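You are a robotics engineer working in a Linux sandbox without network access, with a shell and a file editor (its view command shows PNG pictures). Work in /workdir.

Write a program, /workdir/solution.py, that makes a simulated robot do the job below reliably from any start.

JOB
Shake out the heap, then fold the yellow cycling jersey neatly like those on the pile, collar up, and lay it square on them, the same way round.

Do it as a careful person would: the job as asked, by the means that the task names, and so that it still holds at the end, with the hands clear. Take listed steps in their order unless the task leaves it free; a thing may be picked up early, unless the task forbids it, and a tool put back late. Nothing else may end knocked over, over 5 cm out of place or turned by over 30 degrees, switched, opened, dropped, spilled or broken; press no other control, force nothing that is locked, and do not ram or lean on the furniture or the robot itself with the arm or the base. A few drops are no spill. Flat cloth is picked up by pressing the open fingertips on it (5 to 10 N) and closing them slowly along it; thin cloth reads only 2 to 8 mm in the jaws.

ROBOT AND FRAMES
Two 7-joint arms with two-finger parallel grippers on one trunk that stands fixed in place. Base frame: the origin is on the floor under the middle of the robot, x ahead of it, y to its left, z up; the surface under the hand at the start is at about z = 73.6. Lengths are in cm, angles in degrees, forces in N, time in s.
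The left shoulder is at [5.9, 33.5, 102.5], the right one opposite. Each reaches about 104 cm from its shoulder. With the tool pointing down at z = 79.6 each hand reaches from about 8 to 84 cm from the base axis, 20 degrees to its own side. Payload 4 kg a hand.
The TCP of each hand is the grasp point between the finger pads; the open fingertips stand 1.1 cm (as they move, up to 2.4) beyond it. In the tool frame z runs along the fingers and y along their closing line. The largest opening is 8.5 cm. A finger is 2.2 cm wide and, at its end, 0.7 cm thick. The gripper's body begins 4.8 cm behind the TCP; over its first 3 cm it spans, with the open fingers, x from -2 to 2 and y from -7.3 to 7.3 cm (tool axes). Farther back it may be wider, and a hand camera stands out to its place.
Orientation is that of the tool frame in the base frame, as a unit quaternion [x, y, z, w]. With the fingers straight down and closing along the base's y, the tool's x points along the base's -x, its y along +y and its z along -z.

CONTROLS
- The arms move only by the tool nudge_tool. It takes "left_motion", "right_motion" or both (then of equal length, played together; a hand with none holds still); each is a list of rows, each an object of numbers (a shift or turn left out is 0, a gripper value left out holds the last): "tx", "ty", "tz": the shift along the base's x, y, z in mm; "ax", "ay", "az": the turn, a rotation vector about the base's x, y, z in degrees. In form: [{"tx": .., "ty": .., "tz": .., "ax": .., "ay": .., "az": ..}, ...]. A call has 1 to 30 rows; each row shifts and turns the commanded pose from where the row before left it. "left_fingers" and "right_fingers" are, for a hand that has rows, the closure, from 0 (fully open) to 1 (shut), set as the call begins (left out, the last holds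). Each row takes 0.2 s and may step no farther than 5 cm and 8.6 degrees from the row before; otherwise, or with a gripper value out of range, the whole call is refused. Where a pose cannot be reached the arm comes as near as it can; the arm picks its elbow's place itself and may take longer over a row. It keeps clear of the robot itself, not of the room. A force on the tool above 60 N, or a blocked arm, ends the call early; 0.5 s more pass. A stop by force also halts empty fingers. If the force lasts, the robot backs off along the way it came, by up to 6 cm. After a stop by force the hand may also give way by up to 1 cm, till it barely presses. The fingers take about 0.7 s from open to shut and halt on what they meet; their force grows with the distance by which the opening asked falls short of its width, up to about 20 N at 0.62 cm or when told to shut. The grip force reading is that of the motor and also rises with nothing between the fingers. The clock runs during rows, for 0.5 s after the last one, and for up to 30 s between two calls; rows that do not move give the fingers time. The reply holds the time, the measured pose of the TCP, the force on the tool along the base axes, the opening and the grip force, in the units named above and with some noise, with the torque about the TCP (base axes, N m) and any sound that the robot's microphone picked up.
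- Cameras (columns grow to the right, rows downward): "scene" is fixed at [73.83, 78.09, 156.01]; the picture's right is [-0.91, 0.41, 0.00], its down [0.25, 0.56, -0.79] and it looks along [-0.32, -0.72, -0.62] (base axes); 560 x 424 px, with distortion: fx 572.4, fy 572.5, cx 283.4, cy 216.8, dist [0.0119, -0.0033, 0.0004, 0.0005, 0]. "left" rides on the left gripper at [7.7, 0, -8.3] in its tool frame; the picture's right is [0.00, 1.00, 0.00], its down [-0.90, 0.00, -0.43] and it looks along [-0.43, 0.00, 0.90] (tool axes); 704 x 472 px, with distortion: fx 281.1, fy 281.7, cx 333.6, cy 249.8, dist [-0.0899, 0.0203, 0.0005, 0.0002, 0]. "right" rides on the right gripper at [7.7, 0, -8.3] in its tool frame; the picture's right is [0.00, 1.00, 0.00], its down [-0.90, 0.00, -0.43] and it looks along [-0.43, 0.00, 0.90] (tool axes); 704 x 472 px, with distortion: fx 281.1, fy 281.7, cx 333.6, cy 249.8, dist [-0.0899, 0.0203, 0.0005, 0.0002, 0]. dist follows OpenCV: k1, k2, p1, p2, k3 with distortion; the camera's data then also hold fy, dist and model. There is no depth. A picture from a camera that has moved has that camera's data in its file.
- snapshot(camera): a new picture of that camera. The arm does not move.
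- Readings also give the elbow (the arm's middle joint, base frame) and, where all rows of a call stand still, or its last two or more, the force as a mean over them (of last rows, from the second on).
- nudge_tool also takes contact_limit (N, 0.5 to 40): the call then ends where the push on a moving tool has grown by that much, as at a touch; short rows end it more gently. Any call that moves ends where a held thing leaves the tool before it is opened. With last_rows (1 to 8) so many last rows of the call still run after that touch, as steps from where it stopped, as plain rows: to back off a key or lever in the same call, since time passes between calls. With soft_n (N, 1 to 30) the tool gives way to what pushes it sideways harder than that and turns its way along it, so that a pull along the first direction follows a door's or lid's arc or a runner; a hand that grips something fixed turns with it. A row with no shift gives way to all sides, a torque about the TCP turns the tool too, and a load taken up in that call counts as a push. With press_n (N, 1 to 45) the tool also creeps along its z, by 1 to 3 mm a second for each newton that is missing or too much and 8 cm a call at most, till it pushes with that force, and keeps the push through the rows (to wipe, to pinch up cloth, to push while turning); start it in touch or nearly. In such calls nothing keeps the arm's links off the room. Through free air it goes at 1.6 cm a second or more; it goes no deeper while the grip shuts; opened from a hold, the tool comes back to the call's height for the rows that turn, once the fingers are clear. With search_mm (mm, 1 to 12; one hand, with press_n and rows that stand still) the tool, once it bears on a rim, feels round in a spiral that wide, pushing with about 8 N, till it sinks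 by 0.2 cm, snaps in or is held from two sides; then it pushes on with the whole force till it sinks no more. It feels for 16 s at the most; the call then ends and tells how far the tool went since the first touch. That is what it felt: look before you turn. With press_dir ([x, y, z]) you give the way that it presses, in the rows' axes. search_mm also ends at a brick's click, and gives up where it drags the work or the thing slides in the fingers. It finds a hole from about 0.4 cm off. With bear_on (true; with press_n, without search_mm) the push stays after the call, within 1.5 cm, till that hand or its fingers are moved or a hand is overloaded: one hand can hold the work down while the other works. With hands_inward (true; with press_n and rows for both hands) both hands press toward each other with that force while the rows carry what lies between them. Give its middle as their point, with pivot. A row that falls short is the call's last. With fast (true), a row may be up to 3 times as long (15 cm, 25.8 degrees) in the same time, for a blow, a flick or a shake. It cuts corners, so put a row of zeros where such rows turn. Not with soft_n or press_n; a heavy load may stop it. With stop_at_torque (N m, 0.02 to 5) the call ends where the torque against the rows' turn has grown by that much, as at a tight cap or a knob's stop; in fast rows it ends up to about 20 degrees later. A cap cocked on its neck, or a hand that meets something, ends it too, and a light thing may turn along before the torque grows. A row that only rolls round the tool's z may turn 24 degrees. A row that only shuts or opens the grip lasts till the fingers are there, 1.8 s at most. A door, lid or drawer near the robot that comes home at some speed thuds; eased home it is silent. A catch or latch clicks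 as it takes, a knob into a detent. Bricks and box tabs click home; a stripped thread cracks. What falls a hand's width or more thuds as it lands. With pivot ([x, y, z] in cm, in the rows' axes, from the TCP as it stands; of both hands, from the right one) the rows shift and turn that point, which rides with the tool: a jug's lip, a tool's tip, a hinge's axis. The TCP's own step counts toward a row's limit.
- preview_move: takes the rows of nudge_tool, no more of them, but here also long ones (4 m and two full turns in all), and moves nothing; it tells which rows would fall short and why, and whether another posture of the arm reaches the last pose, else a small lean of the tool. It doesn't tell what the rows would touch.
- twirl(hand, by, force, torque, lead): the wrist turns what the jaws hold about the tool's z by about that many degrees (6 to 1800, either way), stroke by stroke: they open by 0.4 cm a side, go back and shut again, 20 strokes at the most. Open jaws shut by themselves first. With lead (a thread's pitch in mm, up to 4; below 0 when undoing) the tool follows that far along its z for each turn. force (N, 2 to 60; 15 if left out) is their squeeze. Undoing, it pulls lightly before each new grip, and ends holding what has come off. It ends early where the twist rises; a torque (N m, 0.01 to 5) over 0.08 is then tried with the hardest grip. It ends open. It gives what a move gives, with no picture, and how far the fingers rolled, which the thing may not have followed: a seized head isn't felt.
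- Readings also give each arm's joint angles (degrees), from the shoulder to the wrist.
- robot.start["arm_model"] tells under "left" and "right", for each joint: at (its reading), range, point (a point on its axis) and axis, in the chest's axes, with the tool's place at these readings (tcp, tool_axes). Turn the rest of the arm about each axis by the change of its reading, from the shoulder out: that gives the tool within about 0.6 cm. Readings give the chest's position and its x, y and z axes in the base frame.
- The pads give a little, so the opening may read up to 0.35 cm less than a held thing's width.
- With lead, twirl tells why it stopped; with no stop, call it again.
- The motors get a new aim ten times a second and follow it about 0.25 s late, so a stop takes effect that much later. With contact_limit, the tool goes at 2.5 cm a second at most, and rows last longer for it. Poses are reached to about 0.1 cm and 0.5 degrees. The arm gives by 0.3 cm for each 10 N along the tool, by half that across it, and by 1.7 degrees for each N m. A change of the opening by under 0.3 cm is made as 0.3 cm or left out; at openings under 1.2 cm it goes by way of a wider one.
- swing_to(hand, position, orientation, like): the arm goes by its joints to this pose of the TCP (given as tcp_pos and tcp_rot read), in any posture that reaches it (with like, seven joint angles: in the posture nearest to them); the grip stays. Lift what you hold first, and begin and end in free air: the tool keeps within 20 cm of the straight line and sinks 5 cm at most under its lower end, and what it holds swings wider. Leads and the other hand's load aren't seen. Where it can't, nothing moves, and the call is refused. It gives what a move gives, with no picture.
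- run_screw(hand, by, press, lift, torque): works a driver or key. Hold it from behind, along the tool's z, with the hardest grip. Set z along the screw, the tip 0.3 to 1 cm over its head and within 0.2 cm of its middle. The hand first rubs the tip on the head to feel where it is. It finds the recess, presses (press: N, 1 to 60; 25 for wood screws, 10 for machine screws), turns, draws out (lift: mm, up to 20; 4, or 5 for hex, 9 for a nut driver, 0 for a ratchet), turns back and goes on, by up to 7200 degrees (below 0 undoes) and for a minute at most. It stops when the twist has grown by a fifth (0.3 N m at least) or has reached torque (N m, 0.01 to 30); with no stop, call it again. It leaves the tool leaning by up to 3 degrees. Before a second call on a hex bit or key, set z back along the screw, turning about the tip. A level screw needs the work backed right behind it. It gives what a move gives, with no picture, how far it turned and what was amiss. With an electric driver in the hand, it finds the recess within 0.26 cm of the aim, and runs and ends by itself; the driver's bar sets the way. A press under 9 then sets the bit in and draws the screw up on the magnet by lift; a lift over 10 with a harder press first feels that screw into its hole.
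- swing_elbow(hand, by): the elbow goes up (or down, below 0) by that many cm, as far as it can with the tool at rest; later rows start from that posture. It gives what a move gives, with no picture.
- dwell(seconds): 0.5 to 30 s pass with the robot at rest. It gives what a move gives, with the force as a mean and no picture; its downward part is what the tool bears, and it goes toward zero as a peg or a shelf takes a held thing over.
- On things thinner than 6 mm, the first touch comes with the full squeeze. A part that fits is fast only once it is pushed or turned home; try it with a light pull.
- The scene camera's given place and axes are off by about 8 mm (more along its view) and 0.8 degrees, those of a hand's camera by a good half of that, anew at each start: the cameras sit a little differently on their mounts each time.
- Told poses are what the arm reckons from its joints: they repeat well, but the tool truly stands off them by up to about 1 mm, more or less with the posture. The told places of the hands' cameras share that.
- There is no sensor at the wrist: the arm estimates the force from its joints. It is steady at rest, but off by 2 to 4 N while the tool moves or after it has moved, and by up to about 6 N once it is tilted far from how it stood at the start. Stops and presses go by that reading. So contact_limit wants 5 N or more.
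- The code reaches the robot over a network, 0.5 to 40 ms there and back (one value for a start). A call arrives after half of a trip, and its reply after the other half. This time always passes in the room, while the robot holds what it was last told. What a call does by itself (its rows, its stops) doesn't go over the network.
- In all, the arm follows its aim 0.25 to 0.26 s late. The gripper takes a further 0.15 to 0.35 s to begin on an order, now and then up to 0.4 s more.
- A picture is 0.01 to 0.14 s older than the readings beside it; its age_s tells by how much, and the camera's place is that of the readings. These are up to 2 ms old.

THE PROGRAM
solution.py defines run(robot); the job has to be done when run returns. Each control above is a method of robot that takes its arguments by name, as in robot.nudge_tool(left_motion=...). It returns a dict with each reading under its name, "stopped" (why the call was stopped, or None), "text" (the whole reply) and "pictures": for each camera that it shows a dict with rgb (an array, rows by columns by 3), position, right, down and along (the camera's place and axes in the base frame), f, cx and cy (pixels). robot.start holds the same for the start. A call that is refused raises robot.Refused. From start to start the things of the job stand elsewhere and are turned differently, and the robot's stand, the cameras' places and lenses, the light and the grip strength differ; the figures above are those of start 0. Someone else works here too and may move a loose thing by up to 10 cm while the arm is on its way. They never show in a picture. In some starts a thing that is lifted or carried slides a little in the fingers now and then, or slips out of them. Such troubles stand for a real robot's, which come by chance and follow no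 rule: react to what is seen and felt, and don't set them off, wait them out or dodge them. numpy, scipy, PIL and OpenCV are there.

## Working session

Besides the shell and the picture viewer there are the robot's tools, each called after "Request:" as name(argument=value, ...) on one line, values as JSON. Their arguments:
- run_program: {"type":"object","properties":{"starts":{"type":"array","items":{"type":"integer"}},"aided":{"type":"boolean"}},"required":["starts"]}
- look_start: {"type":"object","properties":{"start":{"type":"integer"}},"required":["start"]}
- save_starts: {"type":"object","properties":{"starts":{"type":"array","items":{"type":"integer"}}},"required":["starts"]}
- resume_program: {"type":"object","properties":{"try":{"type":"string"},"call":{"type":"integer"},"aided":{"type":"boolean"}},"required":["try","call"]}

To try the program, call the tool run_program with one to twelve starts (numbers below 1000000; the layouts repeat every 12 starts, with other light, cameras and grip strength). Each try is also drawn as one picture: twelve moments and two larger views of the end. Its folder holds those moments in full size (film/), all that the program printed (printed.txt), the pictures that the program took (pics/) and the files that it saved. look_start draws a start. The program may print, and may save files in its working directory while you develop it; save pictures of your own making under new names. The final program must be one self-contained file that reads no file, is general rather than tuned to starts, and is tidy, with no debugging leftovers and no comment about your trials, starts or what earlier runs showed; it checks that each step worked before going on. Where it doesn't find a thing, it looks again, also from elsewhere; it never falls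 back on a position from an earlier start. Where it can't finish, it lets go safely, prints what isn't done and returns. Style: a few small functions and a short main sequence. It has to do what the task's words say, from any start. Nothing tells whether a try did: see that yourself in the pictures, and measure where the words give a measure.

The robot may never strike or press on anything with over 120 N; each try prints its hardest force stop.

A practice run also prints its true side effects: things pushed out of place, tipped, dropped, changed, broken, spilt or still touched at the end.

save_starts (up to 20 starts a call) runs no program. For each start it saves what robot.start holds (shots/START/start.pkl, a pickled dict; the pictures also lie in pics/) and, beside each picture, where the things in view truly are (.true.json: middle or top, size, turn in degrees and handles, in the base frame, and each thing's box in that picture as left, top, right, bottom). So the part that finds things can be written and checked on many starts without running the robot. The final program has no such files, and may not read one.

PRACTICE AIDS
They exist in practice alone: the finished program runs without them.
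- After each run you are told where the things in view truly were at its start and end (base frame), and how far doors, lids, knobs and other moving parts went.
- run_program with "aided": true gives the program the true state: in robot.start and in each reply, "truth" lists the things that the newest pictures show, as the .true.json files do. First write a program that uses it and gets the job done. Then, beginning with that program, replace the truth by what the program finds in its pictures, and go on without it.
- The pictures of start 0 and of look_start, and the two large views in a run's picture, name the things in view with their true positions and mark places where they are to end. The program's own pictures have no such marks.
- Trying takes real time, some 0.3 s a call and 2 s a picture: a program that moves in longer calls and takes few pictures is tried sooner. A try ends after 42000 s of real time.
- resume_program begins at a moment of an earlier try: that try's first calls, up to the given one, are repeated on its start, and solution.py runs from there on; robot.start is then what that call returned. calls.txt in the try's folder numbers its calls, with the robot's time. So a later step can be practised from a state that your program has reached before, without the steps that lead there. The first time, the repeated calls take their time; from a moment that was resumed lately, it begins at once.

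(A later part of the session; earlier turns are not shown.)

```bash
cd /workdir/dev; cat p0_head.py p1_see.py p2_shape.py
```

```text
"""Shake out a crumpled yellow jersey, fold it like those on the pile and lay it on them.

Lengths are in cm and angles in degrees, in the robot's base frame.
"""
from contextlib import suppress
from functools import partial
from itertools import combinations, product
from types import SimpleNamespace

import cv2
import numpy as np
from scipy import ndimage
from scipy.optimize import least_squares
from scipy.spatial import cKDTree
from scipy.spatial.distance import cdist
from scipy.spatial.transform import Rotation

HANDS = ("left", "right")
SIDE = {"left": 1.0, "right": -1.0}
UP = np.array([0.0, 0.0, 1.0])

UPPER_ARM, FOREARM, WRIST_TO_TCP = 42.1, 31.4, 31.0
SHOULDER = {hand: np.array([5.9, 33.5 * SIDE[hand], 102.5]) for hand in HANDS}
CAMERA_AT, VIEW_TILT = np.array([7.7, 0.0, -8.3]), 9.0
CAMERA_AXES = np.array([[0.0, 1.0, 0.0], [-0.9, 0.0, -0.43], [-0.43, 0.0, 0.9]])
FULL_OPENING = 8.5
PINCH_FORCE = 8.0
SWING_ROOM, NEAREST_WORK = 19.0, 30.5
ROUGH_TABLE_HEIGHT, ROUGH_PILE_HEIGHT = 74.0, 3.5
MOST_ATTEMPTS, MOST_SHAKES = 4, 9

CELL = 0.25
MAP_X, MAP_Y = np.arange(115, 10, -CELL), np.arange(115, -85, -CELL)
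MAP = np.stack(np.meshgrid(MAP_X, MAP_Y, indexing="ij"), -1)


class Setback(Exception):
    """A step did not work; the jersey has to be looked at anew."""


class Unfinished(Exception):
    """The job cannot be finished."""


# ---------------------------------------------------------------- plane geometry

def norm(v):
    return np.linalg.norm(v, axis=-1)


def unit(v):
    v = np.asarray(v, float)
    return v / np.maximum(norm(v), 1e-9)[..., None]


def direction(angle):
    return np.stack([np.cos(np.radians(angle)), np.sin(np.radians(angle))], -1)


def bearing(v):
    return np.degrees(np.arctan2(v[..., 1], v[..., 0]))


def wrap(angle, period=360.0):
    return (angle + period / 2) % period - period / 2


class Frame:
    """A place and heading on the table."""

    def __init__(self, origin, angle):
        self.origin, self.angle = np.asarray(origin, float), wrap(float(angle))
        self.axes = direction(np.array([angle, angle + 90.0]))

    def world(self, points):
        return self.origin + np.asarray(points, float) @ self.axes

    def local(self, points):
        return (np.asarray(points, float) - self.origin) @ self.axes.T


# ---------------------------------------------------------------- pictures to maps

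def take_picture(reply, hand):
    """A hand camera's picture with its pose and lens."""
    shot = reply["pictures"][hand]
    return SimpleNamespace(
        hand=hand, rgb=np.asarray(shot["rgb"], np.uint8), position=np.asarray(shot["position"], float),
        axes=np.array([shot["right"], shot["down"], shot["along"]], float),
        focal=np.array([shot["f"], shot.get("fy", shot["f"])]), centre=np.array([shot["cx"], shot["cy"]]),
        dist=shot.get("dist", np.zeros(5)))


def project(picture, points, mount):
    """Pixels of points in space; mount holds the camera's shift and turn from its told pose."""
    local = (points - picture.position) @ picture.axes.T - mount[:3]
    local = local @ Rotation.from_rotvec(mount[3:], degrees=True).as_matrix()
    flat = np.clip(local[..., :2] / np.maximum(local[..., 2:], 1e-3), -3, 3)
    k1, k2, p1, p2, k3 = picture.dist
    r2 = (flat ** 2).sum(-1, keepdims=True)
    gain = 1 + r2 * (k1 + r2 * (k2 + r2 * k3)) + 2 * (flat @ [p2, p1])[..., None]
    return (flat * gain + r2 * [p2, p1]) * picture.focal + picture.centre


def disc(radius):
    return cv2.getStructuringElement(cv2.MORPH_ELLIPSE, (2 * round(radius / CELL) + 1,) * 2)


def grow(mask, radius):
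    """The mask widened by radius, or narrowed if that is negative."""
    change = cv2.dilate if radius > 0 else cv2.erode
    return change(mask.astype(np.uint8), disc(abs(radius))) > 0


def area(mask):
    return mask.sum() * CELL ** 2


def blobs(mask, least):
    """The connected parts of at least that area, largest first."""
    labels, _ = ndimage.label(mask)
    sizes = np.bincount(labels.ravel())[1:] * CELL ** 2
    return [labels == i + 1 for i in np.argsort(-sizes) if sizes[i] >= least]


def outline(mask, spacing=0.5):
    """Evenly spaced points round the mask, counter-clockwise."""
    rings, _ = cv2.findContours(mask.astype(np.uint8), cv2.RETR_EXTERNAL, cv2.CHAIN_APPROX_NONE)
    ring = max(rings, key=len)[:, 0]
    points = ndimage.gaussian_filter1d(MAP[ring[:, 1], ring[:, 0]], 1.2, axis=0, mode="wrap")
    run = np.r_[0, np.cumsum(norm(np.diff(points, axis=0)))]
    return np.column_stack([np.interp(np.arange(0, run[-1], spacing), run, p) for p in points.T])


def top_view(picture, height, mount):
    """The picture as a map of the plane at that height: colours, what is in sight, cloth, print."""
    points = np.dstack([MAP, np.full(MAP.shape[:2], height)])
    pixels = project(picture, points, mount).astype(np.float32)
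    rgb = cv2.remap(picture.rgb, pixels, None, cv2.INTER_LINEAR, borderMode=cv2.BORDER_REPLICATE)
    rays = (points - picture.position) @ picture.axes.T @ CAMERA_AXES
    at_jaws = CAMERA_AT + rays * ((CAMERA_AT[0] - 1.1) / np.maximum(-rays[..., :1], 1e-6))
    hidden = (at_jaws[..., 2] < 2.3) & ((abs(at_jaws[..., 1]) > 3.0) | (at_jaws[..., 2] < -2.6))
    seen = ((pixels > 1) & (pixels < np.array(picture.rgb.shape[1::-1]) - 2)).all(-1) & ~hidden
    rgb = cv2.GaussianBlur(rgb.astype(np.float32), (0, 0), 0.7) + 1
    cloth, ink, table = find_yellow(rgb, seen)
    return SimpleNamespace(rgb=rgb, seen=seen, cloth=cloth, ink=ink, table=table)


def spread_over(values, mask, width):
    """The values inside the mask, smoothed and continued over the whole map."""
    weighted = np.dstack([values * mask[..., None], mask]).astype(np.float32)
    small = cv2.resize(weighted, None, fx=CELL, fy=CELL, interpolation=cv2.INTER_AREA)
    small = sum(cv2.GaussianBlur(small, (0, 0), width * 3 ** i) * 0.02 ** i for i in range(3))
    return cv2.resize(small[..., :-1] / (small[..., -1:] + 1e-12), mask.shape[::-1])


def solid(mask):
    """The mask without gaps, holes and specks."""
    mask = sum(blobs(mask, 3), np.zeros_like(mask))
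    mask = ndimage.binary_fill_holes(grow(grow(mask, 0.5), -0.5))
    return sum(blobs(grow(grow(mask, -0.5), 0.5), 12), np.zeros_like(mask))


def brightest_yellow(rgb, seen):
    """The strongly yellow parts, cut at the level that gives them the sharpest rim."""
    red, green, blue = np.moveaxis(rgb, -1, 0)
    score = np.maximum(green - blue, 0) ** 2 / np.maximum(red, green)
    slope, inner = ndimage.gaussian_gradient_magnitude(score, 1.0), grow(seen, -1)
    masks = [solid(seen & (score > level)) for level in np.percentile(score[seen], 99.5) * np.arange(0.3, 0.85, 0.05)]
    rims = [mask & inner & ~grow(mask, -CELL) for mask in masks]
    sharp = np.array([slope[rim].sum() / (rim.sum() + 1) for rim in rims])
    return masks[np.argmax(sharp >= 0.9 * sharp.max())]


def find_yellow(rgb, seen):
    """Masks of the cloth, of the grey print on it and of the table round it."""
    red, green, blue = np.moveaxis(rgb, -1, 0)
    colour = np.dstack([1 - blue / green, green / red, np.log(green)])
    sure = cloth = brightest_yellow(rgb, seen)
    ink = table = np.zeros_like(seen)
    for _ in range(2):
        clear = seen & ~grow(cloth, 1.5)
        around = clear & (ndimage.distance_transform_edt(~cloth) * CELL < 8)
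        if not grow(cloth, -1).any() or not around.any():
            break
        table = clear & (abs(colour - np.median(colour[around], 0)) < [0.2, 0.1, 0.8]).all(-1)
        change = colour - spread_over(colour, table, 3)
        table &= (abs(change) < [0.1, 0.06, 0.6]).all(-1)
        change = colour - spread_over(colour, table, 3)
        usual = np.median(colour[cloth], 0)
        ink = seen & grow(grow(cloth, 2), -3) & (colour[..., 0] < 0.7 * usual[0]) & (colour[..., 2] < usual[2] - 0.1)
        inside, outside = change[grow(cloth & ~ink, -0.5)], change[around & table]
        gap = inside.mean(0) - outside.mean(0)
        weights = np.linalg.solve(np.cov(inside.T) + np.cov(outside.T) + np.diag([2e-4, 4e-4, 2e-2]), gap)
        likeness = (change - outside.mean(0)) @ weights / (gap @ weights)
        glare = (change[..., 2] > max(0.3, 0.7 * gap[2])) & (change[..., 0] > -0.05) & (green - blue > 50)
        cloth = solid(seen & grow(sure, 6) & ((likeness > 0.5) | ink | glare))
        cloth = ndimage.binary_propagation(cloth & sure, mask=cloth)
    return cloth, ink & cloth, table


# ---------------------------------------------------------------- shapes on the map

def prints(ink):
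    """The patches that a print covers."""
    return blobs(ndimage.binary_fill_holes(grow(ink, 0.75)), 50)


def find_print(ink, mask):
    """The middle of the print on that cloth, whole or not, or None."""
    return next((MAP[patch].mean(0) for patch in prints(ink & grow(mask, -0.5))), None)


def find_emblem(view, near=None):
    """The middle of the round print if all of it is in sight, else None."""
    best = None
    for patch in prints(view.ink):
        ring = outline(grow(grow(patch, -3), 3) if grow(patch, -3).any() else patch)
        middle = ring.mean(0)
        radii = norm(ring - middle)
        if radii.std() < 0.06 * radii.mean() and view.seen[grow(patch, 0.5)].all():
            if near is None or norm(middle - near) < (12 if best is None else norm(best - near)):
                best = middle
    return best


def fit_rectangle(mask, angle=None):
    """Frame and size of the rectangle along the middles of the mask's sides, its x nearest to angle."""
    ring = outline(mask, CELL)
    middle, _, turn = cv2.minAreaRect(ring.astype(np.float32))
    frame = Frame(middle, turn if angle is None else angle + wrap(turn - angle, 90))
    size = np.ptp(frame.local(ring), axis=0)
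    for _ in range(3):
        points, places, slopes, weights = frame.local(ring), np.zeros((2, 2)), [], []
        for axis, end in product((0, 1), (0, 1)):
            side = points[((points[:, axis] > 0) == end) & (abs(points[:, 1 - axis]) < 0.4 * size[1 - axis])]
            if len(side) < 4:
                return frame, size
            places[axis, end] = np.median(side[:, axis])
            slopes.append(np.polyfit(side[:, 1 - axis], side[:, axis], 1)[0] * (2 * axis - 1))
            weights.append(size[1 - axis] ** 3)
        size = places[:, 1] - places[:, 0]
        frame = Frame(frame.world(places.mean(1)), frame.angle + np.degrees(np.average(slopes, weights=weights)))
    return frame, size


def box_mask(frame, size, margin=0.0):
    return (abs(frame.local(MAP)) < np.asarray(size) / 2 + margin).all(-1)


def find_tips(mask, radius, bluntest=160):
    """The outline's corners: place, the way into the cloth and index on the outline."""
    ring, cells = outline(mask), MAP[::2, ::2][mask[::2, ::2]]
    near = cKDTree(cells).query_ball_point(ring, radius)
    angles = np.array([len(n) for n in near]) * (2 * CELL) ** 2 / (np.pi * radius ** 2) * 360
    angles = ndimage.gaussian_filter1d(angles, 1.0, mode="wrap")
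    peaks = np.flatnonzero((angles == ndimage.minimum_filter1d(angles, 17, mode="wrap")) & (angles < bluntest))
    return [SimpleNamespace(at=ring[i], inward=unit(cells[near[i]].mean(0) - ring[i]), index=i) for i in peaks]


def find_limb(mask, allowed):
    """The end of the largest part that sticks out of a heap, if possible in the allowed area, as a tip."""
    depth = ndimage.distance_transform_edt(mask) * CELL
    core = depth > 0.75 * depth.max()
    beyond = ndimage.distance_transform_edt(~core) * CELL - 0.75 * depth.max()
    limb = max(blobs(mask & allowed & (beyond > 0), 0) or [mask], key=lambda part: beyond[part].sum())
    middle = MAP[limb].mean(0)
    inward = unit(MAP[core][norm(MAP[core] - middle).argmin()] - middle)
    return SimpleNamespace(at=middle + inward * ((MAP[limb] - middle) @ inward).min(), inward=inward)


def find_hem(mask, width):
    """The straight end between two parallel sides, as a frame whose x points out of the cloth, or None."""
    ring, best, least = outline(mask), None, 1.0
    for a, b in product(find_tips(mask, 4, bluntest=168), repeat=2):
        span, count = norm(b.at - a.at), (b.index - a.index) % len(ring)
        if abs(span - width) > 0.17 * width or count > len(ring) - 60:
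            continue
        frame = Frame((a.at + b.at) / 2, bearing(b.at - a.at) - 90)
        points = frame.local(np.roll(ring, -a.index, 0))
        left, right = points[count:count + 30, 1], points[:-31:-1, 1]
        flaw = max(abs(points[:count, 0]).max() / 2.5, abs(left - right - span - 1.5).max() / 6, abs(left + right).max() / 12)
        if flaw < least:
            best, least = frame, flaw
    return best


def rim(ring, axis, side, across):
    """The outline's last coordinate along an axis toward one side, where the other coordinate is `across`."""
    off = abs(ring[:, 1 - axis] - across)
    return side * (side * ring[off < off.min() + 0.75, axis]).max()


def find_neck(ring):
    """The middle between the collar's two points, on an outline that has them toward -x."""
    top = ring[ring[:, 0] < ring[:, 0].min() + 3]
    halves = top[top[:, 1] >= top[:, 1].mean()], top[top[:, 1] <= top[:, 1].mean()]
    return np.mean([half[half[:, 0].argmin()] for half in halves], 0)


def measure_body(mask, angle, creased=()):
    """The jersey's frame (on the hem, x away from the neck), its outline in that frame and its length.

    The axis runs from the neck along the sides that are creased already, or else through the middle of the hem.
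    """
    ring, body = outline(mask), Frame([0, 0], angle)
    for _ in range(3):
        neck = Frame(body.world(find_neck(body.local(ring))), body.angle)
        points = neck.local(ring)
        length = max(rim(points, 0, 1, 0), 1)
        places = np.linspace(0.15, 0.93, 16) * length
        sides = {side: np.array([rim(points, 1, side, place) for place in places]) for side in (1, -1)}
        slopes = [np.polyfit(places, sides[side], 1)[0] for side in creased] or ((sides[1] + sides[-1]) / 2 / places)[-6:]
        angle = neck.angle + np.degrees(np.arctan(np.mean(slopes)))
        body = Frame(neck.origin + length * direction(angle), angle)
    return body, body.local(ring), length


def find_near_edge(views):
    """The table's edge next to the robot, as a frame whose x points across the table."""
    points = []
    for view in views:
        top = grow(grow(view.table | grow(view.cloth, 2), -1.5), 1.5)
        points.append(MAP[top & np.roll(grow(view.seen, -0.5) & ~top, -1, 0)])
    points, angles, steps = np.vstack(points), np.arange(-30, 30, 0.5), np.arange(10, 60, 0.25)
    votes = np.array([np.histogram(points @ direction(angle), steps)[0] for angle in angles], float)
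    i, j = np.unravel_index(ndimage.gaussian_filter1d(votes, 2).argmax(), votes.shape)
    return Frame(steps[j] * direction(angles[i]), angles[i])


def calibrate(pictures, emblem):
    """Both cameras' mount errors and the emblem's place in space, from many pictures of it."""
    mounts = {hand: np.zeros(6) for hand in HANDS}
    for _ in range(2):
        sightings = []
        for picture in pictures:
            middle = find_emblem(top_view(picture, emblem[2], mounts[picture.hand]), emblem[:2])
            if middle is not None:
                sightings.append((picture, project(picture, np.r_[middle, emblem[2]], mounts[picture.hand])))

        def errors(x):
            mount = dict(zip(HANDS, x[:12].reshape(2, 6)))
            misses = [(project(picture, x[12:], mount[picture.hand]) - pixel) / 0.5 for picture, pixel in sightings]
            return np.concatenate([x[:12] / 0.35, (x[12:] - emblem) / 5, *misses])

        fit = least_squares(errors, np.r_[np.zeros(12), emblem], loss="soft_l1", f_scale=3)
        mounts, emblem = dict(zip(HANDS, fit.x[:12].reshape(2, 6))), fit.x[12:]
    return mounts, emblem, len(sightings) >= 5 and abs(fit.fun).max() < 6
```

```bash
cd /workdir/dev; cat p3_arms.py p4_scene.py p5_carry.py
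```

```text
# ---------------------------------------------------------------- arms

def tool(yaw, tilt=(0.0, 0.0)):
    """The hand pointing down with its camera toward yaw, then tilted to point along tilt (degrees in x, y)."""
    tilt = np.asarray(tilt, float)
    tip = Rotation.from_rotvec(np.stack([tilt[..., 1], -tilt[..., 0], 0 * tilt[..., 0]], -1), degrees=True)
    return tip * Rotation.from_rotvec(np.multiply.outer(yaw, UP), degrees=True) * Rotation.from_quat([1, 0, 0, 0])


def heading(hand, point):
    return bearing(np.asarray(point)[..., :2] - SHOULDER[hand][:2])


def fingertip(opening):
    """How far the fingertips stand beyond the TCP."""
    return 2.4 + 5.7 * (np.cos(np.arcsin(opening / 11.4 - 0.105)) - 0.9945)


def posture(hand, position, rotation):
    """Elbow-up joint angles for tool poses, points along the arm, and the wrist's place from the shoulder."""
    position = np.atleast_2d(position)
    wrist = position - rotation.apply([0, 0, WRIST_TO_TCP])
    out = wrist - SHOULDER[hand]
    span, swing = np.clip(norm(out), 20, UPPER_ARM + FOREARM - 0.1), bearing(out)
    bend = np.degrees(np.arccos((span ** 2 - UPPER_ARM ** 2 - FOREARM ** 2) / (2 * UPPER_ARM * FOREARM)))
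    rise = np.arccos((span ** 2 + UPPER_ARM ** 2 - FOREARM ** 2) / (2 * UPPER_ARM * span))
    dip = np.degrees(np.arctan2(norm(out[:, :2]), out[:, 2]) - rise)
    elbow = SHOULDER[hand] + Rotation.from_euler("ZY", np.c_[swing, dip], degrees=True).apply(UPPER_ARM * UP)
    forearm = Rotation.from_euler("ZY", np.c_[swing, dip + bend], degrees=True)
    roll, pitch, twist = (forearm.inv() * rotation * Rotation.from_quat([0, 0, 1, 0])).as_euler("ZYZ", degrees=True).T
    joints = np.c_[-SIDE[hand] * swing, dip, 0 * dip, bend, SIDE[hand] * roll, pitch, SIDE[hand] * twist]
    links = ((position, wrist), (wrist, elbow), (elbow, SHOULDER[hand]))
    body = [a + (b - a) * share for a, b in links for share in (0.25, 0.5, 0.75, 1.0)]
    body += [position + rotation.apply(part) for part in ([5.5, 0, -8.5], [4, 0, -17])]
    return joints, np.stack(body, 1), out


def strain(joints, out):
    """How far postures lie beyond what the arm does with ease."""
    def over(value, limit):
        return np.maximum(value - limit, 0)
    return (6 * over(norm(out), 68) + 40 * over(norm(out), 71.5) + 5 * over(33, norm(out)) + 40 * over(27, norm(out))
            + 4 * over(17, norm(out[:, :2])) + 4 * over(joints[:, 5], 110) + 4 * over(abs(joints[:, 6]), 155))


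def choose_poses(options):
    """From each hand's (positions, rotations, costs), the cheapest poses that keep the arms apart."""
    costs, bodies, picks = [], [], []
    for hand, (positions, rotations, cost) in options.items():
        joints, body, out = posture(hand, positions, rotations)
        cost = cost + strain(joints, out)
        keep = np.argsort(cost)[:70]
        costs.append(cost[keep])
        bodies.append(body[keep].astype(np.float32))
        picks.append(keep)
    total = costs[0]
    if len(costs) == 2:
        gaps = cdist(*(body.reshape(-1, 3) for body in bodies)).reshape(bodies[0].shape[:2] + bodies[1].shape[:2])
        total = costs[0][:, None] + costs[1] + 20 * np.maximum(13 - gaps.min((1, 3)), 0)
    best = np.unravel_index(total.argmin(), total.shape)
    return {hand: keep[i] for hand, keep, i in zip(options, picks, best)}, total.min()


def shifted(station, shift):
    return {hand: (position + shift, rotation) for hand, (position, rotation) in station.items()}


def gap(station):
    """How near the two arms come to each other."""
    return cdist(*(posture(hand, *station[hand])[1][0] for hand in HANDS)).min()


def parted(station):
    """The station with each hand moved to its own side till the arms have room to swing."""
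    for shift in range(0, 20, 2):
        apart = {hand: (position + [0, shift * SIDE[hand], 0], rotation) for hand, (position, rotation) in station.items()}
        if gap(apart) > SWING_ROOM:
            break
    return apart


def raised(sideways=32, lean=12):
    """A station high over the table, out of the way."""
    return {hand: (np.array([40.0, sideways * SIDE[hand], 130.0]), tool(0, (lean, 0))) for hand in HANDS}


def row(shift=(0, 0, 0), turn=(0, 0, 0)):
    return dict(zip(("tx", "ty", "tz", "ax", "ay", "az"), np.r_[10.0 * np.asarray(shift), turn].tolist()))


class Arms:
    """Both arms; a station is a dict that gives some hands a pose (position, rotation)."""

    def __init__(self, robot):
        self.robot, self.state = robot, dict(robot.start)
        self.aim = {hand: self.pose(hand) for hand in HANDS}

    def call(self, control, **arguments):
        reply = getattr(self.robot, control)(**arguments)
        self.state.update(reply)
        return reply

    def pose(self, hand):
        return np.array(self.state[hand + "_tcp_pos"], float), Rotation.from_quat(self.state[hand + "_tcp_rot"])

    def holds(self, hand, least=0.1):
        return least < self.state[hand + "_gripper_width"] < 2.0

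    def picture(self, hand):
        self.call("snapshot", camera=hand)
        return take_picture(self.state, hand)

    def follow(self, stations, step=4.8, opening=None, **options):
        """Go through the stations in straight lines; returns why the move was stopped, if it was."""
        rows = {hand: [] for hand in stations[0]}
        for station in stations:
            legs = {hand: (position - self.aim[hand][0], (rotation * self.aim[hand][1].inv()).as_rotvec(degrees=True))
                    for hand, (position, rotation) in station.items()}
            count = int(max(1, *(np.ceil(max(norm(shift) / step, norm(turn) / 8)) for shift, turn in legs.values())))
            for hand, (shift, turn) in legs.items():
                rows[hand] += [row(shift / count, turn / count)] * count
            self.aim.update(station)
        if opening is not None:
            options.update({hand + "_fingers": float(1 - opening / FULL_OPENING) for hand in rows})
        stopped = None
        while any(rows.values()) and not stopped:
            motions = {hand + "_motion": part[:30] for hand, part in rows.items()}
            stopped = self.call("nudge_tool", **motions, **options)["stopped"]
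            rows = {hand: part[30:] for hand, part in rows.items()}
        for hand in rows:
            if stopped or "press_n" in options or not self.is_at(hand, *self.aim[hand]):
                self.aim[hand] = self.pose(hand)
        return stopped

    def shifted(self, hands, shift=(0, 0, 0)):
        return shifted({hand: self.aim[hand] for hand in hands}, shift)

    def is_at(self, hand, position, rotation):
        at, turned = self.pose(hand)
        return norm(at - position) < 1 and np.degrees((turned * rotation.inv()).magnitude()) < 4

    def swing(self, hand, position, rotation):
        """Swing one empty hand to a pose with its elbow up; tells whether it got there."""
        try:
            if not self.is_at(hand, position, rotation):
                self.call("swing_to", hand=hand, position=position.tolist(), orientation=rotation.as_quat().tolist(),
                          like=posture(hand, position, rotation)[0][0].tolist())
                self.aim[hand] = self.pose(hand)
        except self.robot.Refused:
            return False
        return self.is_at(hand, position, rotation)

    def travel(self, station):
        """Bring empty hands to a station in free air; a hand that has no place in it is raised out of the way."""
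        station = {**raised(), **station}
        near = parted(station)
        if gap(self.aim) < SWING_ROOM:
            self.follow([parted(self.aim)])
        room = {hand: gap({**self.aim, hand: near[hand]}) for hand in HANDS}
        order = sorted(HANDS, key=room.get, reverse=True)
        if room[order[0]] < 16 or not all(self.swing(hand, *near[hand]) for hand in order):
            for goal, hand in product((raised(), near), order[::-1]):
                self.swing(hand, *goal[hand])
        if not all(self.is_at(hand, *station[hand]) for hand in HANDS) and self.follow([station]):
            raise Setback("the hands could not get to their places")


# ---------------------------------------------------------------- looking round

def eye_pose(hand, target, height, short, turn=0.0):
    """A pose whose camera sees the target past the fingers, from that far above and about `short` before it."""
    way, ranges = heading(hand, target), np.arange(30.0, 90.0)
    pitches = np.degrees(np.arctan2(norm(target[:2] - SHOULDER[hand][:2]) - ranges, height))
    rotations = tool(way + turn, VIEW_TILT * direction(way + turn) + np.outer(pitches, direction(way)))
    cameras = np.c_[SHOULDER[hand][:2] + np.outer(ranges, direction(way)), np.full(len(ranges), target[2] + height)]
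    positions = cameras - rotations.apply(CAMERA_AT)
    joints, _, out = posture(hand, positions, rotations)
    best = np.argmin(abs(ranges + short - norm(target[:2] - SHOULDER[hand][:2])) + strain(joints, out))
    return positions[best], rotations[best]


class Scene:
    """What is known of the table and the pile, and the means to look at the jersey."""

    def __init__(self, arms):
        self.arms = arms
        self.mounts = {hand: np.zeros(6) for hand in HANDS}
        self.height = ROUGH_TABLE_HEIGHT
        self.edge = self.bare = self.side = None
        self.pile = self.size = self.emblem = self.jersey_at = None

    def view(self, picture, above):
        return top_view(picture, self.height + above, self.mounts[picture.hand])

    def survey(self):
        """Find the table, the pile and the heap, feel the table's height and measure the pile."""
        pictures = [take_picture(self.arms.state, hand) for hand in HANDS]
        for sideways, lean in ((32, 12), (14, 30), (48, 25)):
            self.arms.travel(raised(sideways, lean))
            pictures += [self.arms.picture(hand) for hand in HANDS]
            if self.find_things(pictures):
                break
        else:
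            raise Unfinished("the heap and the pile were not both found")
        self.feel_table()
        for higher in (0, 4, 8):
            if self.calibrate_on_pile(higher):
                break
        if not self.measure_pile():
            raise Unfinished("the pile could not be measured")

    def find_things(self, pictures):
        """Tell the pile, the heap and the bare table apart; returns whether all are in the pictures."""
        tops = [self.view(picture, ROUGH_PILE_HEIGHT) for picture in pictures[-2:]]
        things = [grow(core, 3.5) for core in blobs(grow(agreed(tops), -3.5), 12)]
        emblems = [middle for middle in map(find_emblem, tops) if middle is not None]
        piles = [thing for thing in things if any(norm(MAP[thing] - middle).min() < 1 for middle in emblems)]
        if len(things) < 2 or not piles:
            return False
        pile = max(piles, key=lambda thing: area(thing) / np.prod(cv2.minAreaRect(np.float32(outline(thing)))[1]))
        heap = next(thing for thing in things if thing is not pile)
        self.pile, self.size = fit_rectangle(pile)
        self.emblem = np.r_[min(emblems, key=lambda middle: norm(middle - self.pile.origin)), self.height]
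        self.jersey_at = MAP[heap].mean(0)
        level = [self.view(picture, 0) for picture in pictures]
        self.edge = find_near_edge(level)
        self.side = np.sign((self.jersey_at - self.pile.origin) @ self.edge.axes[1])
        votes = sum(view.table * 1.0 - (view.seen & ~view.table & ~grow(view.cloth, 4)) for view in level)
        free = ((votes > 0) | grow(heap | pile, 6)) & (self.edge.local(MAP)[..., 0] > 0)
        self.bare = ~sum(blobs(grow(grow(~free, -0.25), 0.25), 6), grow(heap | pile, 4))
        return grow(self.bare, -9).any()

    def feel_table(self):
        spots = MAP[grow(self.bare, -9)]
        hand = HANDS[int(self.jersey_at[1] < self.pile.origin[1])]
        spot = spots[np.argmin(norm(spots - self.jersey_at) + 2 * abs(norm(spots - SHOULDER[hand][:2]) - 50))]
        rotation = tool(heading(hand, spot))
        self.arms.travel({hand: (np.r_[spot, self.height + 18], rotation)})
        self.arms.follow([{hand: (np.r_[spot, self.height + 5], rotation)}], opening=FULL_OPENING)
        self.arms.follow([{hand: (np.r_[spot, self.height - 3], rotation)}], contact_limit=6)
        self.arms.follow([self.arms.shifted([hand])] * 3, press_n=7)
        self.height = self.arms.pose(hand)[0][2] - fingertip(FULL_OPENING)
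        self.arms.follow([self.arms.shifted([hand], 18 * UP)])

    def calibrate_on_pile(self, higher):
        """Look at the pile's emblem from several sides, which shows its height and how the cameras are mounted."""
        pictures, target = [], np.r_[self.pile.origin, self.height]
        for hand in sorted(HANDS, key=lambda hand: -norm(target - SHOULDER[hand])):
            for height, short, turn in ((56, 28, 0), (42, 20, -65), (42, 20, 65), (42, 0, 0)):
                self.arms.travel({hand: eye_pose(hand, target, height + higher, short, turn)})
                pictures.append(self.arms.picture(hand))
        self.emblem[2] = self.height + ROUGH_PILE_HEIGHT
        mounts, emblem, agrees = calibrate(pictures, self.emblem)
        if agrees:
            self.mounts, self.emblem = mounts, emblem
        return agrees

    def view_pile(self, above, higher=0):
        """The pile from straight above, mapped at that height over its top, and the cloth that is of one piece with it."""
        target = np.r_[self.pile.origin, self.height]
        hand = min(HANDS, key=lambda hand: norm(target - SHOULDER[hand]))
        self.arms.travel({hand: eye_pose(hand, target, 42 + higher, 0)})
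        view = self.view(self.arms.picture(hand), self.emblem[2] - self.height + above)
        return view, ndimage.binary_propagation(view.cloth & box_mask(self.pile, self.size, -5), mask=view.cloth)

    def measure_pile(self):
        """Find the pile's size and frame, x toward the collar; tells whether its top was in sight."""
        for higher in (0, 7, 14):
            view, pile = self.view_pile(-1, higher)
            middle = find_emblem(view, self.emblem[:2])
            if middle is not None and pile.any():
                self.emblem[:2], pile = middle, pile & box_mask(self.pile, self.size, 3.5)
                self.pile, self.size = fit_rectangle(pile, bearing(MAP[pile].mean(0) - middle))
                return True
        return False

    def track_pile(self, pictures):
        """Follow the pile by its emblem, in case someone has moved it; returns the shift."""
        for picture in sorted(pictures, key=lambda picture: norm(picture.position[:2] - self.emblem[:2])):
            middle = find_emblem(self.view(picture, self.emblem[2] - self.height), self.emblem[:2])
            if middle is not None:
                shift = (middle - self.emblem[:2]) * (norm(middle - self.emblem[:2]) > 1)
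                self.pile = Frame(self.pile.origin + shift, self.pile.angle)
                self.emblem[:2] += shift
                return shift
        return np.zeros(2)

    def look(self, above=0.7):
        """The jersey on the table as both hand cameras see it, mapped at that height."""
        for attempt in range(4):
            self.arms.follow([self.arms.shifted(HANDS)], opening=FULL_OPENING)
            self.arms.travel({hand: eye_pose(hand, np.r_[self.jersey_at, self.height], 58, 28) for hand in HANDS})
            pictures = [self.arms.picture(hand) for hand in HANDS]
            self.track_pile(pictures)
            sight = self.find_jersey(pictures, above)
            if sight is None:
                self.jersey_at = self.edge.world([30, 25 * (attempt - 1)])
                continue
            self.jersey_at = MAP[sight.mask].mean(0)
            if sight.whole or attempt > 1:
                return sight
        raise Setback("the jersey is not to be seen on the table")

    def find_jersey(self, pictures, above):
        views = [self.view(picture, above) for picture in pictures]
        elsewhere = ~box_mask(self.pile, self.size, 2) & (self.edge.local(MAP)[..., 0] > -4)
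        parts = blobs(grow(grow(agreed(views) & elsewhere, -0.75), 0.75), 100)
        if not parts:
            return None
        seen, cloth, ink = np.any([(view.seen, view.cloth, view.ink) for view in views], 0)
        return SimpleNamespace(mask=parts[0], bulk=cloth, whole=seen[grow(parts[0], 1)].all(), emblem=find_print(ink, parts[0]))

    def is_clear(self, points):
        """Whether fingers can be set down there: on the table and away from the pile."""
        return (self.edge.local(points)[..., 0] > 0) & (abs(self.pile.local(points)) > self.size / 2 + 3.5).any(-1)


def agreed(views):
    """Where all the views that see a place find cloth."""
    return np.any([view.cloth for view in views], 0) & np.all([view.cloth | ~view.seen for view in views], 0)


# ---------------------------------------------------------------- pinching and carrying cloth

TILTS = np.array([tilt for tilt in product(np.arange(-72.0, 73, 6), repeat=2) if np.hypot(*tilt) <= 75])


def grip(at, closing, path, slack=1.5, dip=0.0, hinge=(0.0, 0.0)):
    """A pinch at a place on the table, the jaws closing along a bearing, and the way to carry it.

    The path lists (place of the fingertips, turn of the cloth so far, wished tilt of the hand).
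    Each degree that the jaws close off the bearing costs `slack`; `dip` lowers the finger that closes
    along it; and the hand keeps the lean that it has along the direction `hinge`.
    """
    return SimpleNamespace(at=np.asarray(at, float), closing=closing, path=path, slack=slack, dip=dip, hinge=np.array(hinge))


def pinch_options(hand, hold, opening):
    """Poses that put both open fingertips on the cloth, with their costs and yaws."""
    off, flip, lean = np.array(list(product(np.arange(-90, 90, 10), (0, 180), np.arange(-20, 56, 5)))).T
    yaw = hold.closing + 90 + off + flip
    dip = tool(0, hold.dip * direction(hold.closing + off)) * tool(0).inv()
    rotations = dip * tool(yaw, lean[:, None] * direction(yaw))
    touching = np.c_[-np.clip(lean / 20, -1.1, 1.1), 0 * lean, fingertip(opening) + 0 * lean]
    positions = hold.at - rotations.apply(touching) + (opening / 2 + 0.7) * np.sin(np.radians(hold.dip)) * UP
    twist = wrap(yaw - heading(hand, hold.at))
    twists = np.array([twist + turn - heading(hand, place) + heading(hand, hold.at) for place, turn, _ in hold.path])
    twist = np.maximum(abs(twists).max(0), abs(twist))
    camera_under = np.maximum(-(direction(yaw) * hold.path[-1][2]).sum(-1), 0)
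    cost = hold.slack * abs(off) + abs(lean) + 0.05 * twist + 3 * np.maximum(twist - 135, 0) + 0.3 * camera_under
    return (positions, rotations, cost), yaw


def plan_for(holds, opening):
    """The stations that carry out each hand's grip, the pinch first, and what they cost."""
    options, yaws = {}, {}
    for hand, hold in holds.items():
        options[hand], yaws[hand] = pinch_options(hand, hold, opening)
    picks, cost = choose_poses(options)
    yaws = {hand: yaws[hand][i] for hand, i in picks.items()}
    stations, worst = [{hand: (options[hand][0][i], options[hand][1][i]) for hand, i in picks.items()}], 0.0
    for stops in zip(*(hold.path for hold in holds.values())):
        for hand, (place, turn, wish) in zip(holds, stops):
            wish = wish + holds[hand].hinge * np.degrees(holds[hand].hinge @ stations[0][hand][1].apply(UP)[:2])
            rotations = tool(yaws[hand] + turn, TILTS)
            positions = place - rotations.apply([0, 0, fingertip(0)])
            low = holds[hand].at[2] + 5.5 - (positions + rotations.apply(CAMERA_AT))[:, 2]
            options[hand] = positions, rotations, 0.5 * norm(TILTS - wish) + 30 * np.maximum(low, 0)
        picks, step_cost = choose_poses(options)
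        stations.append({hand: (options[hand][0][i], options[hand][1][i]) for hand, i in picks.items()})
        worst = max(worst, step_cost)
    return SimpleNamespace(stations=stations, cost=cost + worst, hands=list(holds), holds=holds, opening=opening)


def plan(grips, opening=4.5):
    """The easiest way to share the grips between the hands."""
    return min((plan_for(dict(zip(hands, grips)), opening) for hands in (HANDS, HANDS[::-1])), key=lambda way: way.cost)


def check_hold(arms, hands, stopped=None):
    if stopped or not all(arms.holds(hand) for hand in hands):
        raise Setback(stopped or "the jaws are empty")


def has_moved(scene, sight, hand, at):
    """Whether the hovering hand sees the jersey elsewhere than it lay."""
    view = scene.view(scene.arms.picture(hand), 0.7)
    gone = view.table & grow(sight.mask, -1.5)
    come = view.cloth & ~grow(sight.bulk, 3) & (norm(MAP - at[:2]) < 9) & ~box_mask(scene.pile, scene.size, 3)
    return area(gone | come) > 15


def pinch(scene, way, sight, hover=12.0, thickness=0.6, least=0.1):
    """Press the open fingertips on the cloth and close them; tells whether all the hands hold it."""
    arms, start, press = scene.arms, way.stations[0], {"press_n": PINCH_FORCE, "press_dir": [0, 0, -1]}
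    arms.travel(shifted(start, hover * UP))
    if sight and any(has_moved(scene, sight, hand, hold.at) for hand, hold in way.holds.items()):
        return False
    stopped = arms.follow([shifted(start, (thickness + height) * UP) for height in (4, 2, 0.8, 0)], opening=way.opening)
    for _ in range(3):
        stopped = stopped or arms.follow([arms.shifted(way.hands)] * 4, **press)
        if all(arms.state[hand + "_ft_force"][2] > 0.7 * PINCH_FORCE for hand in way.hands):
            break
    stopped = stopped or arms.follow([arms.shifted(way.hands)], opening=0, **press)
    if not stopped and all(arms.holds(hand, least) for hand in way.hands):
        return True
    let_go(arms, way.hands)
    return False


def carry(arms, stations, **options):
    check_hold(arms, stations[0], arms.follow(stations, **options))


def pull_taut(arms, hand):
    """Draw one hand away from the other till the cloth pulls, and ease off; returns the hand's shift."""
    start = arms.aim[hand][0]
    away = SIDE[hand] * unit(arms.aim["left"][0] - arms.aim["right"][0])
    arms.follow([arms.shifted([hand], 10 * away)], contact_limit=VAR["taut"])
    carry(arms, [{**arms.shifted(HANDS), **arms.shifted([hand], -2 * away)}])
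    return arms.aim[hand][0] - start


def shake(arms, hands):
    """Jerk the hanging cloth down and up so that its folds fall out."""
    carry(arms, [arms.shifted(hands, -5 * UP), arms.shifted(hands)] * 3, step=15, fast=True)


def let_go(arms, hands, opening=4.5, stroke=None):
    """Open the jaws, stroke the standing edge over if asked, and draw the hands off the cloth."""
    arms.follow([arms.shifted(hands)], opening=opening)
    if stroke is not None:
        arms.follow([arms.shifted(hands, np.r_[stroke, 0])], step=2)
    clear = {hand: (arms.aim[hand][0] - arms.aim[hand][1].apply(4 * UP), arms.aim[hand][1]) for hand in hands}
    arms.follow([clear, {hand: (position + 9 * UP, rotation) for hand, (position, rotation) in clear.items()}])
```

```bash
cd /workdir/dev; cat p6_spread.py
```

```text
# ---------------------------------------------------------------- shaking out and spreading

def work_place(scene):
    """Where the jersey is to lie for folding, beside the pile: the collar's middle, x toward the hem."""
    pile = scene.edge.local(MAP[box_mask(scene.pile, scene.size)])[:, 1]
    ahead = scene.edge.local([scene.edge.origin[0] + 20, 0])[1]
    across = scene.side * max((scene.side * pile).max() + 1.2 * scene.size[1] + 4, scene.side * ahead)
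    places = (Frame(scene.edge.world([along, across]), scene.edge.angle) for along in range(3, 60))
    shoulders = [shoulder[:2] for shoulder in SHOULDER.values()]
    return next(place for place in places if cdist(place.world([[2, 10], [2, -10]]), shoulders).min() > NEAREST_WORK)


def hanging_stops(scene, start, end, length, extra):
    """(Place, share of the turn, height) to lift cloth of that length, shake it and trail it along end's x."""
    run = length + extra
    top = scene.edge.world(np.maximum(scene.edge.local(end.world([-run, 0])), [8, -np.inf]))
    lift = [(start + share * (top - start), share, height) for share, height in ((0.1, 0.4 * length), (0.5, length), (1, length + 8))]
    lay = ((run, length + 3), (run - 14, length - 4), ((run - 14) / 2, (length - 3) / 2), (0, 1.2))
    return lift + [(end.world([-left, 0]), 1, height) for left, height in lay]


def hang_and_lay(scene, way, sight, taut=False, **options):
    """Pinch, lift, shake, trail the jersey onto the table and let go; returns where the pinched places end."""
    if not pinch(scene, way, sight, **options):
        return None
    arms, stations = scene.arms, way.stations
    carry(arms, stations[1:4])
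    if taut:
        outer = HANDS[int(scene.side < 0)]
        gain = pull_taut(arms, outer)
        stations = [{**station, **shifted({outer: station[outer]}, gain)} for station in stations]
    shake(arms, way.hands)
    carry(arms, stations[4:])
    let_go(arms, way.hands)
    scene.jersey_at = np.mean([hold.path[-2][0][:2] for hold in way.holds.values()], 0)
    return [stations[-1][hand][0][:2] for hand in way.hands]


def draw_out(scene, sight, at, inward, side, **options):
    """Shake the jersey by one place and trail it along the table to one side, which brings its far ends out."""
    place = work_place(scene)
    end = Frame(place.world([17, side * 21]), place.angle + side * 90)
    turn = wrap(end.angle - bearing(inward), 180)
    path = [(np.r_[point, scene.height + height], share * turn, 0)
            for point, share, height in hanging_stops(scene, at[:2], end, 2.3 * scene.size[0], 15)]
    return hang_and_lay(scene, plan([grip(at, bearing(inward) + 90, path, 0.2)]), sight, hover=17, **options)


def draw_out_by(scene, sight, tip, side):
    return draw_out(scene, sight, np.r_[tip.at + 2.5 * tip.inward, scene.height], tip.inward, side)


def two_hand_way(scene, points, closings, end, length, opening=4.5):
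    """Carry two points with the least turn to either side of the frame `end`, trailing along its x."""
    middle = Frame((points[0] + points[1]) / 2, 0)
    turn = wrap(end.angle + 90 - bearing(points[0] - points[1]), 180)
    grips = []
    for point, closing in zip(points, closings):
        path = [(np.r_[Frame(at, share * turn).world(middle.local(point)), scene.height + height], share * turn, 0)
                for at, share, height in hanging_stops(scene, middle.origin, end, length, 8)]
        grips.append(grip(np.r_[point, scene.height], closing, path, 0.2))
    return plan(grips, opening)


def open_out(scene, sight, tips):
    """Shake the jersey by two tips and trail it toward the robot."""
    place = work_place(scene)
    end = Frame(place.world([3, scene.side * (norm(tips[0].at - tips[1].at) / 2 - scene.size[1] - 1)]), place.angle + 180)
    points, closings = [tip.at + 2.5 * tip.inward for tip in tips], [bearing(tip.inward) + 90 for tip in tips]
    return hang_and_lay(scene, two_hand_way(scene, points, closings, end, 1.55 * scene.size[0]), sight, taut=True)


def lay_by_hem(scene, sight, hem):
    """Shake the jersey by its hem corners and trail it away from the robot, so the collar lies nearest."""
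    place, length, ring = work_place(scene), 2.1 * scene.size[0] - 3, hem.local(outline(sight.mask))
    points = hem.world([[-2.2, rim(ring, 1, side, -2.2) - side * 2.6] for side in (1, -1)])
    end = Frame(place.world([length, 0]), place.angle)
    return hang_and_lay(scene, two_hand_way(scene, points, [hem.angle + 90] * 2, end, length, 3.0), sight)


def lies_flat(scene, sight, hem):
    """Whether the whole body lies spread out, from the collar to both corners of the hem."""
    body, ring, length = measure_body(sight.mask, hem.angle)
    trunk = box_mask(Frame(body.world([-0.42 * length, 0]), body.angle), [0.84 * length, 1.45 * scene.size[1]], -2)
    middle = box_mask(Frame(body.world([-0.48 * length, 0]), body.angle), [0.96 * length, scene.size[1]], -2)
    end, waist = (rim(ring, 1, 1, along) - rim(ring, 1, -1, along) for along in (-2, -0.4 * length))
    return (area((trunk | middle) & ~sight.mask) < 3 and abs(length - 2.1 * scene.size[0]) < 3 and waist - end < 3.2
            and abs(ring[ring[:, 0] > -length / 2, 1]).max() < 0.95 * scene.size[1])


def lies_ready(scene, hem):
    """Whether the hem lies where it should for folding."""
    place = work_place(scene)
    return abs(wrap(hem.angle - place.angle)) < 20 and norm(hem.origin - place.world([2 * scene.size[0], 0])) < 8


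def sleeve_tip(tips, hem, side):
    return max(tips, key=lambda tip: hem.local(tip.at) @ [-0.3, side])


def held_tip(tips, point, other):
    """The tip that was laid down at a point, on its far side from the other point."""
    return min(tips, key=lambda tip: norm(tip.at - point) - norm(tip.at - other))


def both_sleeves(tips, held):
    """After a shake by a sleeve and a hem corner, the other sleeve hung lowest, nearer to that corner."""
    line = Frame(held[0], bearing(held[1] - held[0]))
    lowest = max(tips, key=lambda tip: abs(line.local(tip.at)[1]))
    return lowest, held_tip(tips, max(held, key=lambda point: norm(point - lowest.at)), lowest.at)


def shake_again(scene, sight, hem, flat, last, held):
    """Shake the jersey by what the last shake has brought out; returns by what, and where that now lies."""
    tips = [tip for tip in find_tips(sight.mask, 5) if scene.is_clear(tip.at)]
    if tips and flat and sight.emblem is not None:
        return "one end", draw_out_by(scene, sight, sleeve_tip(tips, hem, scene.side), -scene.side)
    if flat or hem and last in ("both ends", "sleeves"):
        return "hem", lay_by_hem(scene, sight, hem)
    if len(tips) > 1 and last:
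        ends = max(combinations(tips, 2), key=lambda pair: norm(pair[0].at - pair[1].at))
        pair = (ends if last == "one end" else both_sleeves(tips, held) if last == "both ends"
                else hem and [sleeve_tip(tips, hem, side) for side in (1, -1)])
        if pair and norm(pair[0].at - pair[1].at) > 1.5 * scene.size[0]:
            return "both ends" if last == "one end" else "sleeves", open_out(scene, sight, pair)
        tip = held_tip(tips, *held) if last == "sleeves" else max(tips, key=lambda tip: norm(tip.at - held[0]))
        return "one end", draw_out_by(scene, sight, tip, np.sign(work_place(scene).local(tip.at)[1]))
    if tips and area(sight.mask) > 1.6 * scene.size.prod():
        return "one end", draw_out_by(scene, sight, sleeve_tip(tips, scene.edge, -scene.side), -scene.side)
    return "one end", draw_out_by(scene, sight, find_limb(sight.mask, scene.is_clear(MAP)), -scene.side)


def spread(scene):
    """Shake the jersey out until it lies flat on its front beside the pile, the collar nearest."""
    last, held, missed = None, None, False
    for shakes_left in range(MOST_SHAKES, -1, -1):
        sight = scene.look()
        hem = find_hem(sight.mask, 1.6 * scene.size[1])
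        flat = hem and lies_flat(scene, sight, hem)
        if flat and sight.emblem is None and lies_ready(scene, hem):
            return sight
        if shakes_left:
            by, places = shake_again(scene, sight, hem, flat, last, held)
            last, held = (by, places) if places else (None if missed else last, held)
            missed = not places
    raise Setback("the jersey would not lie flat")
```

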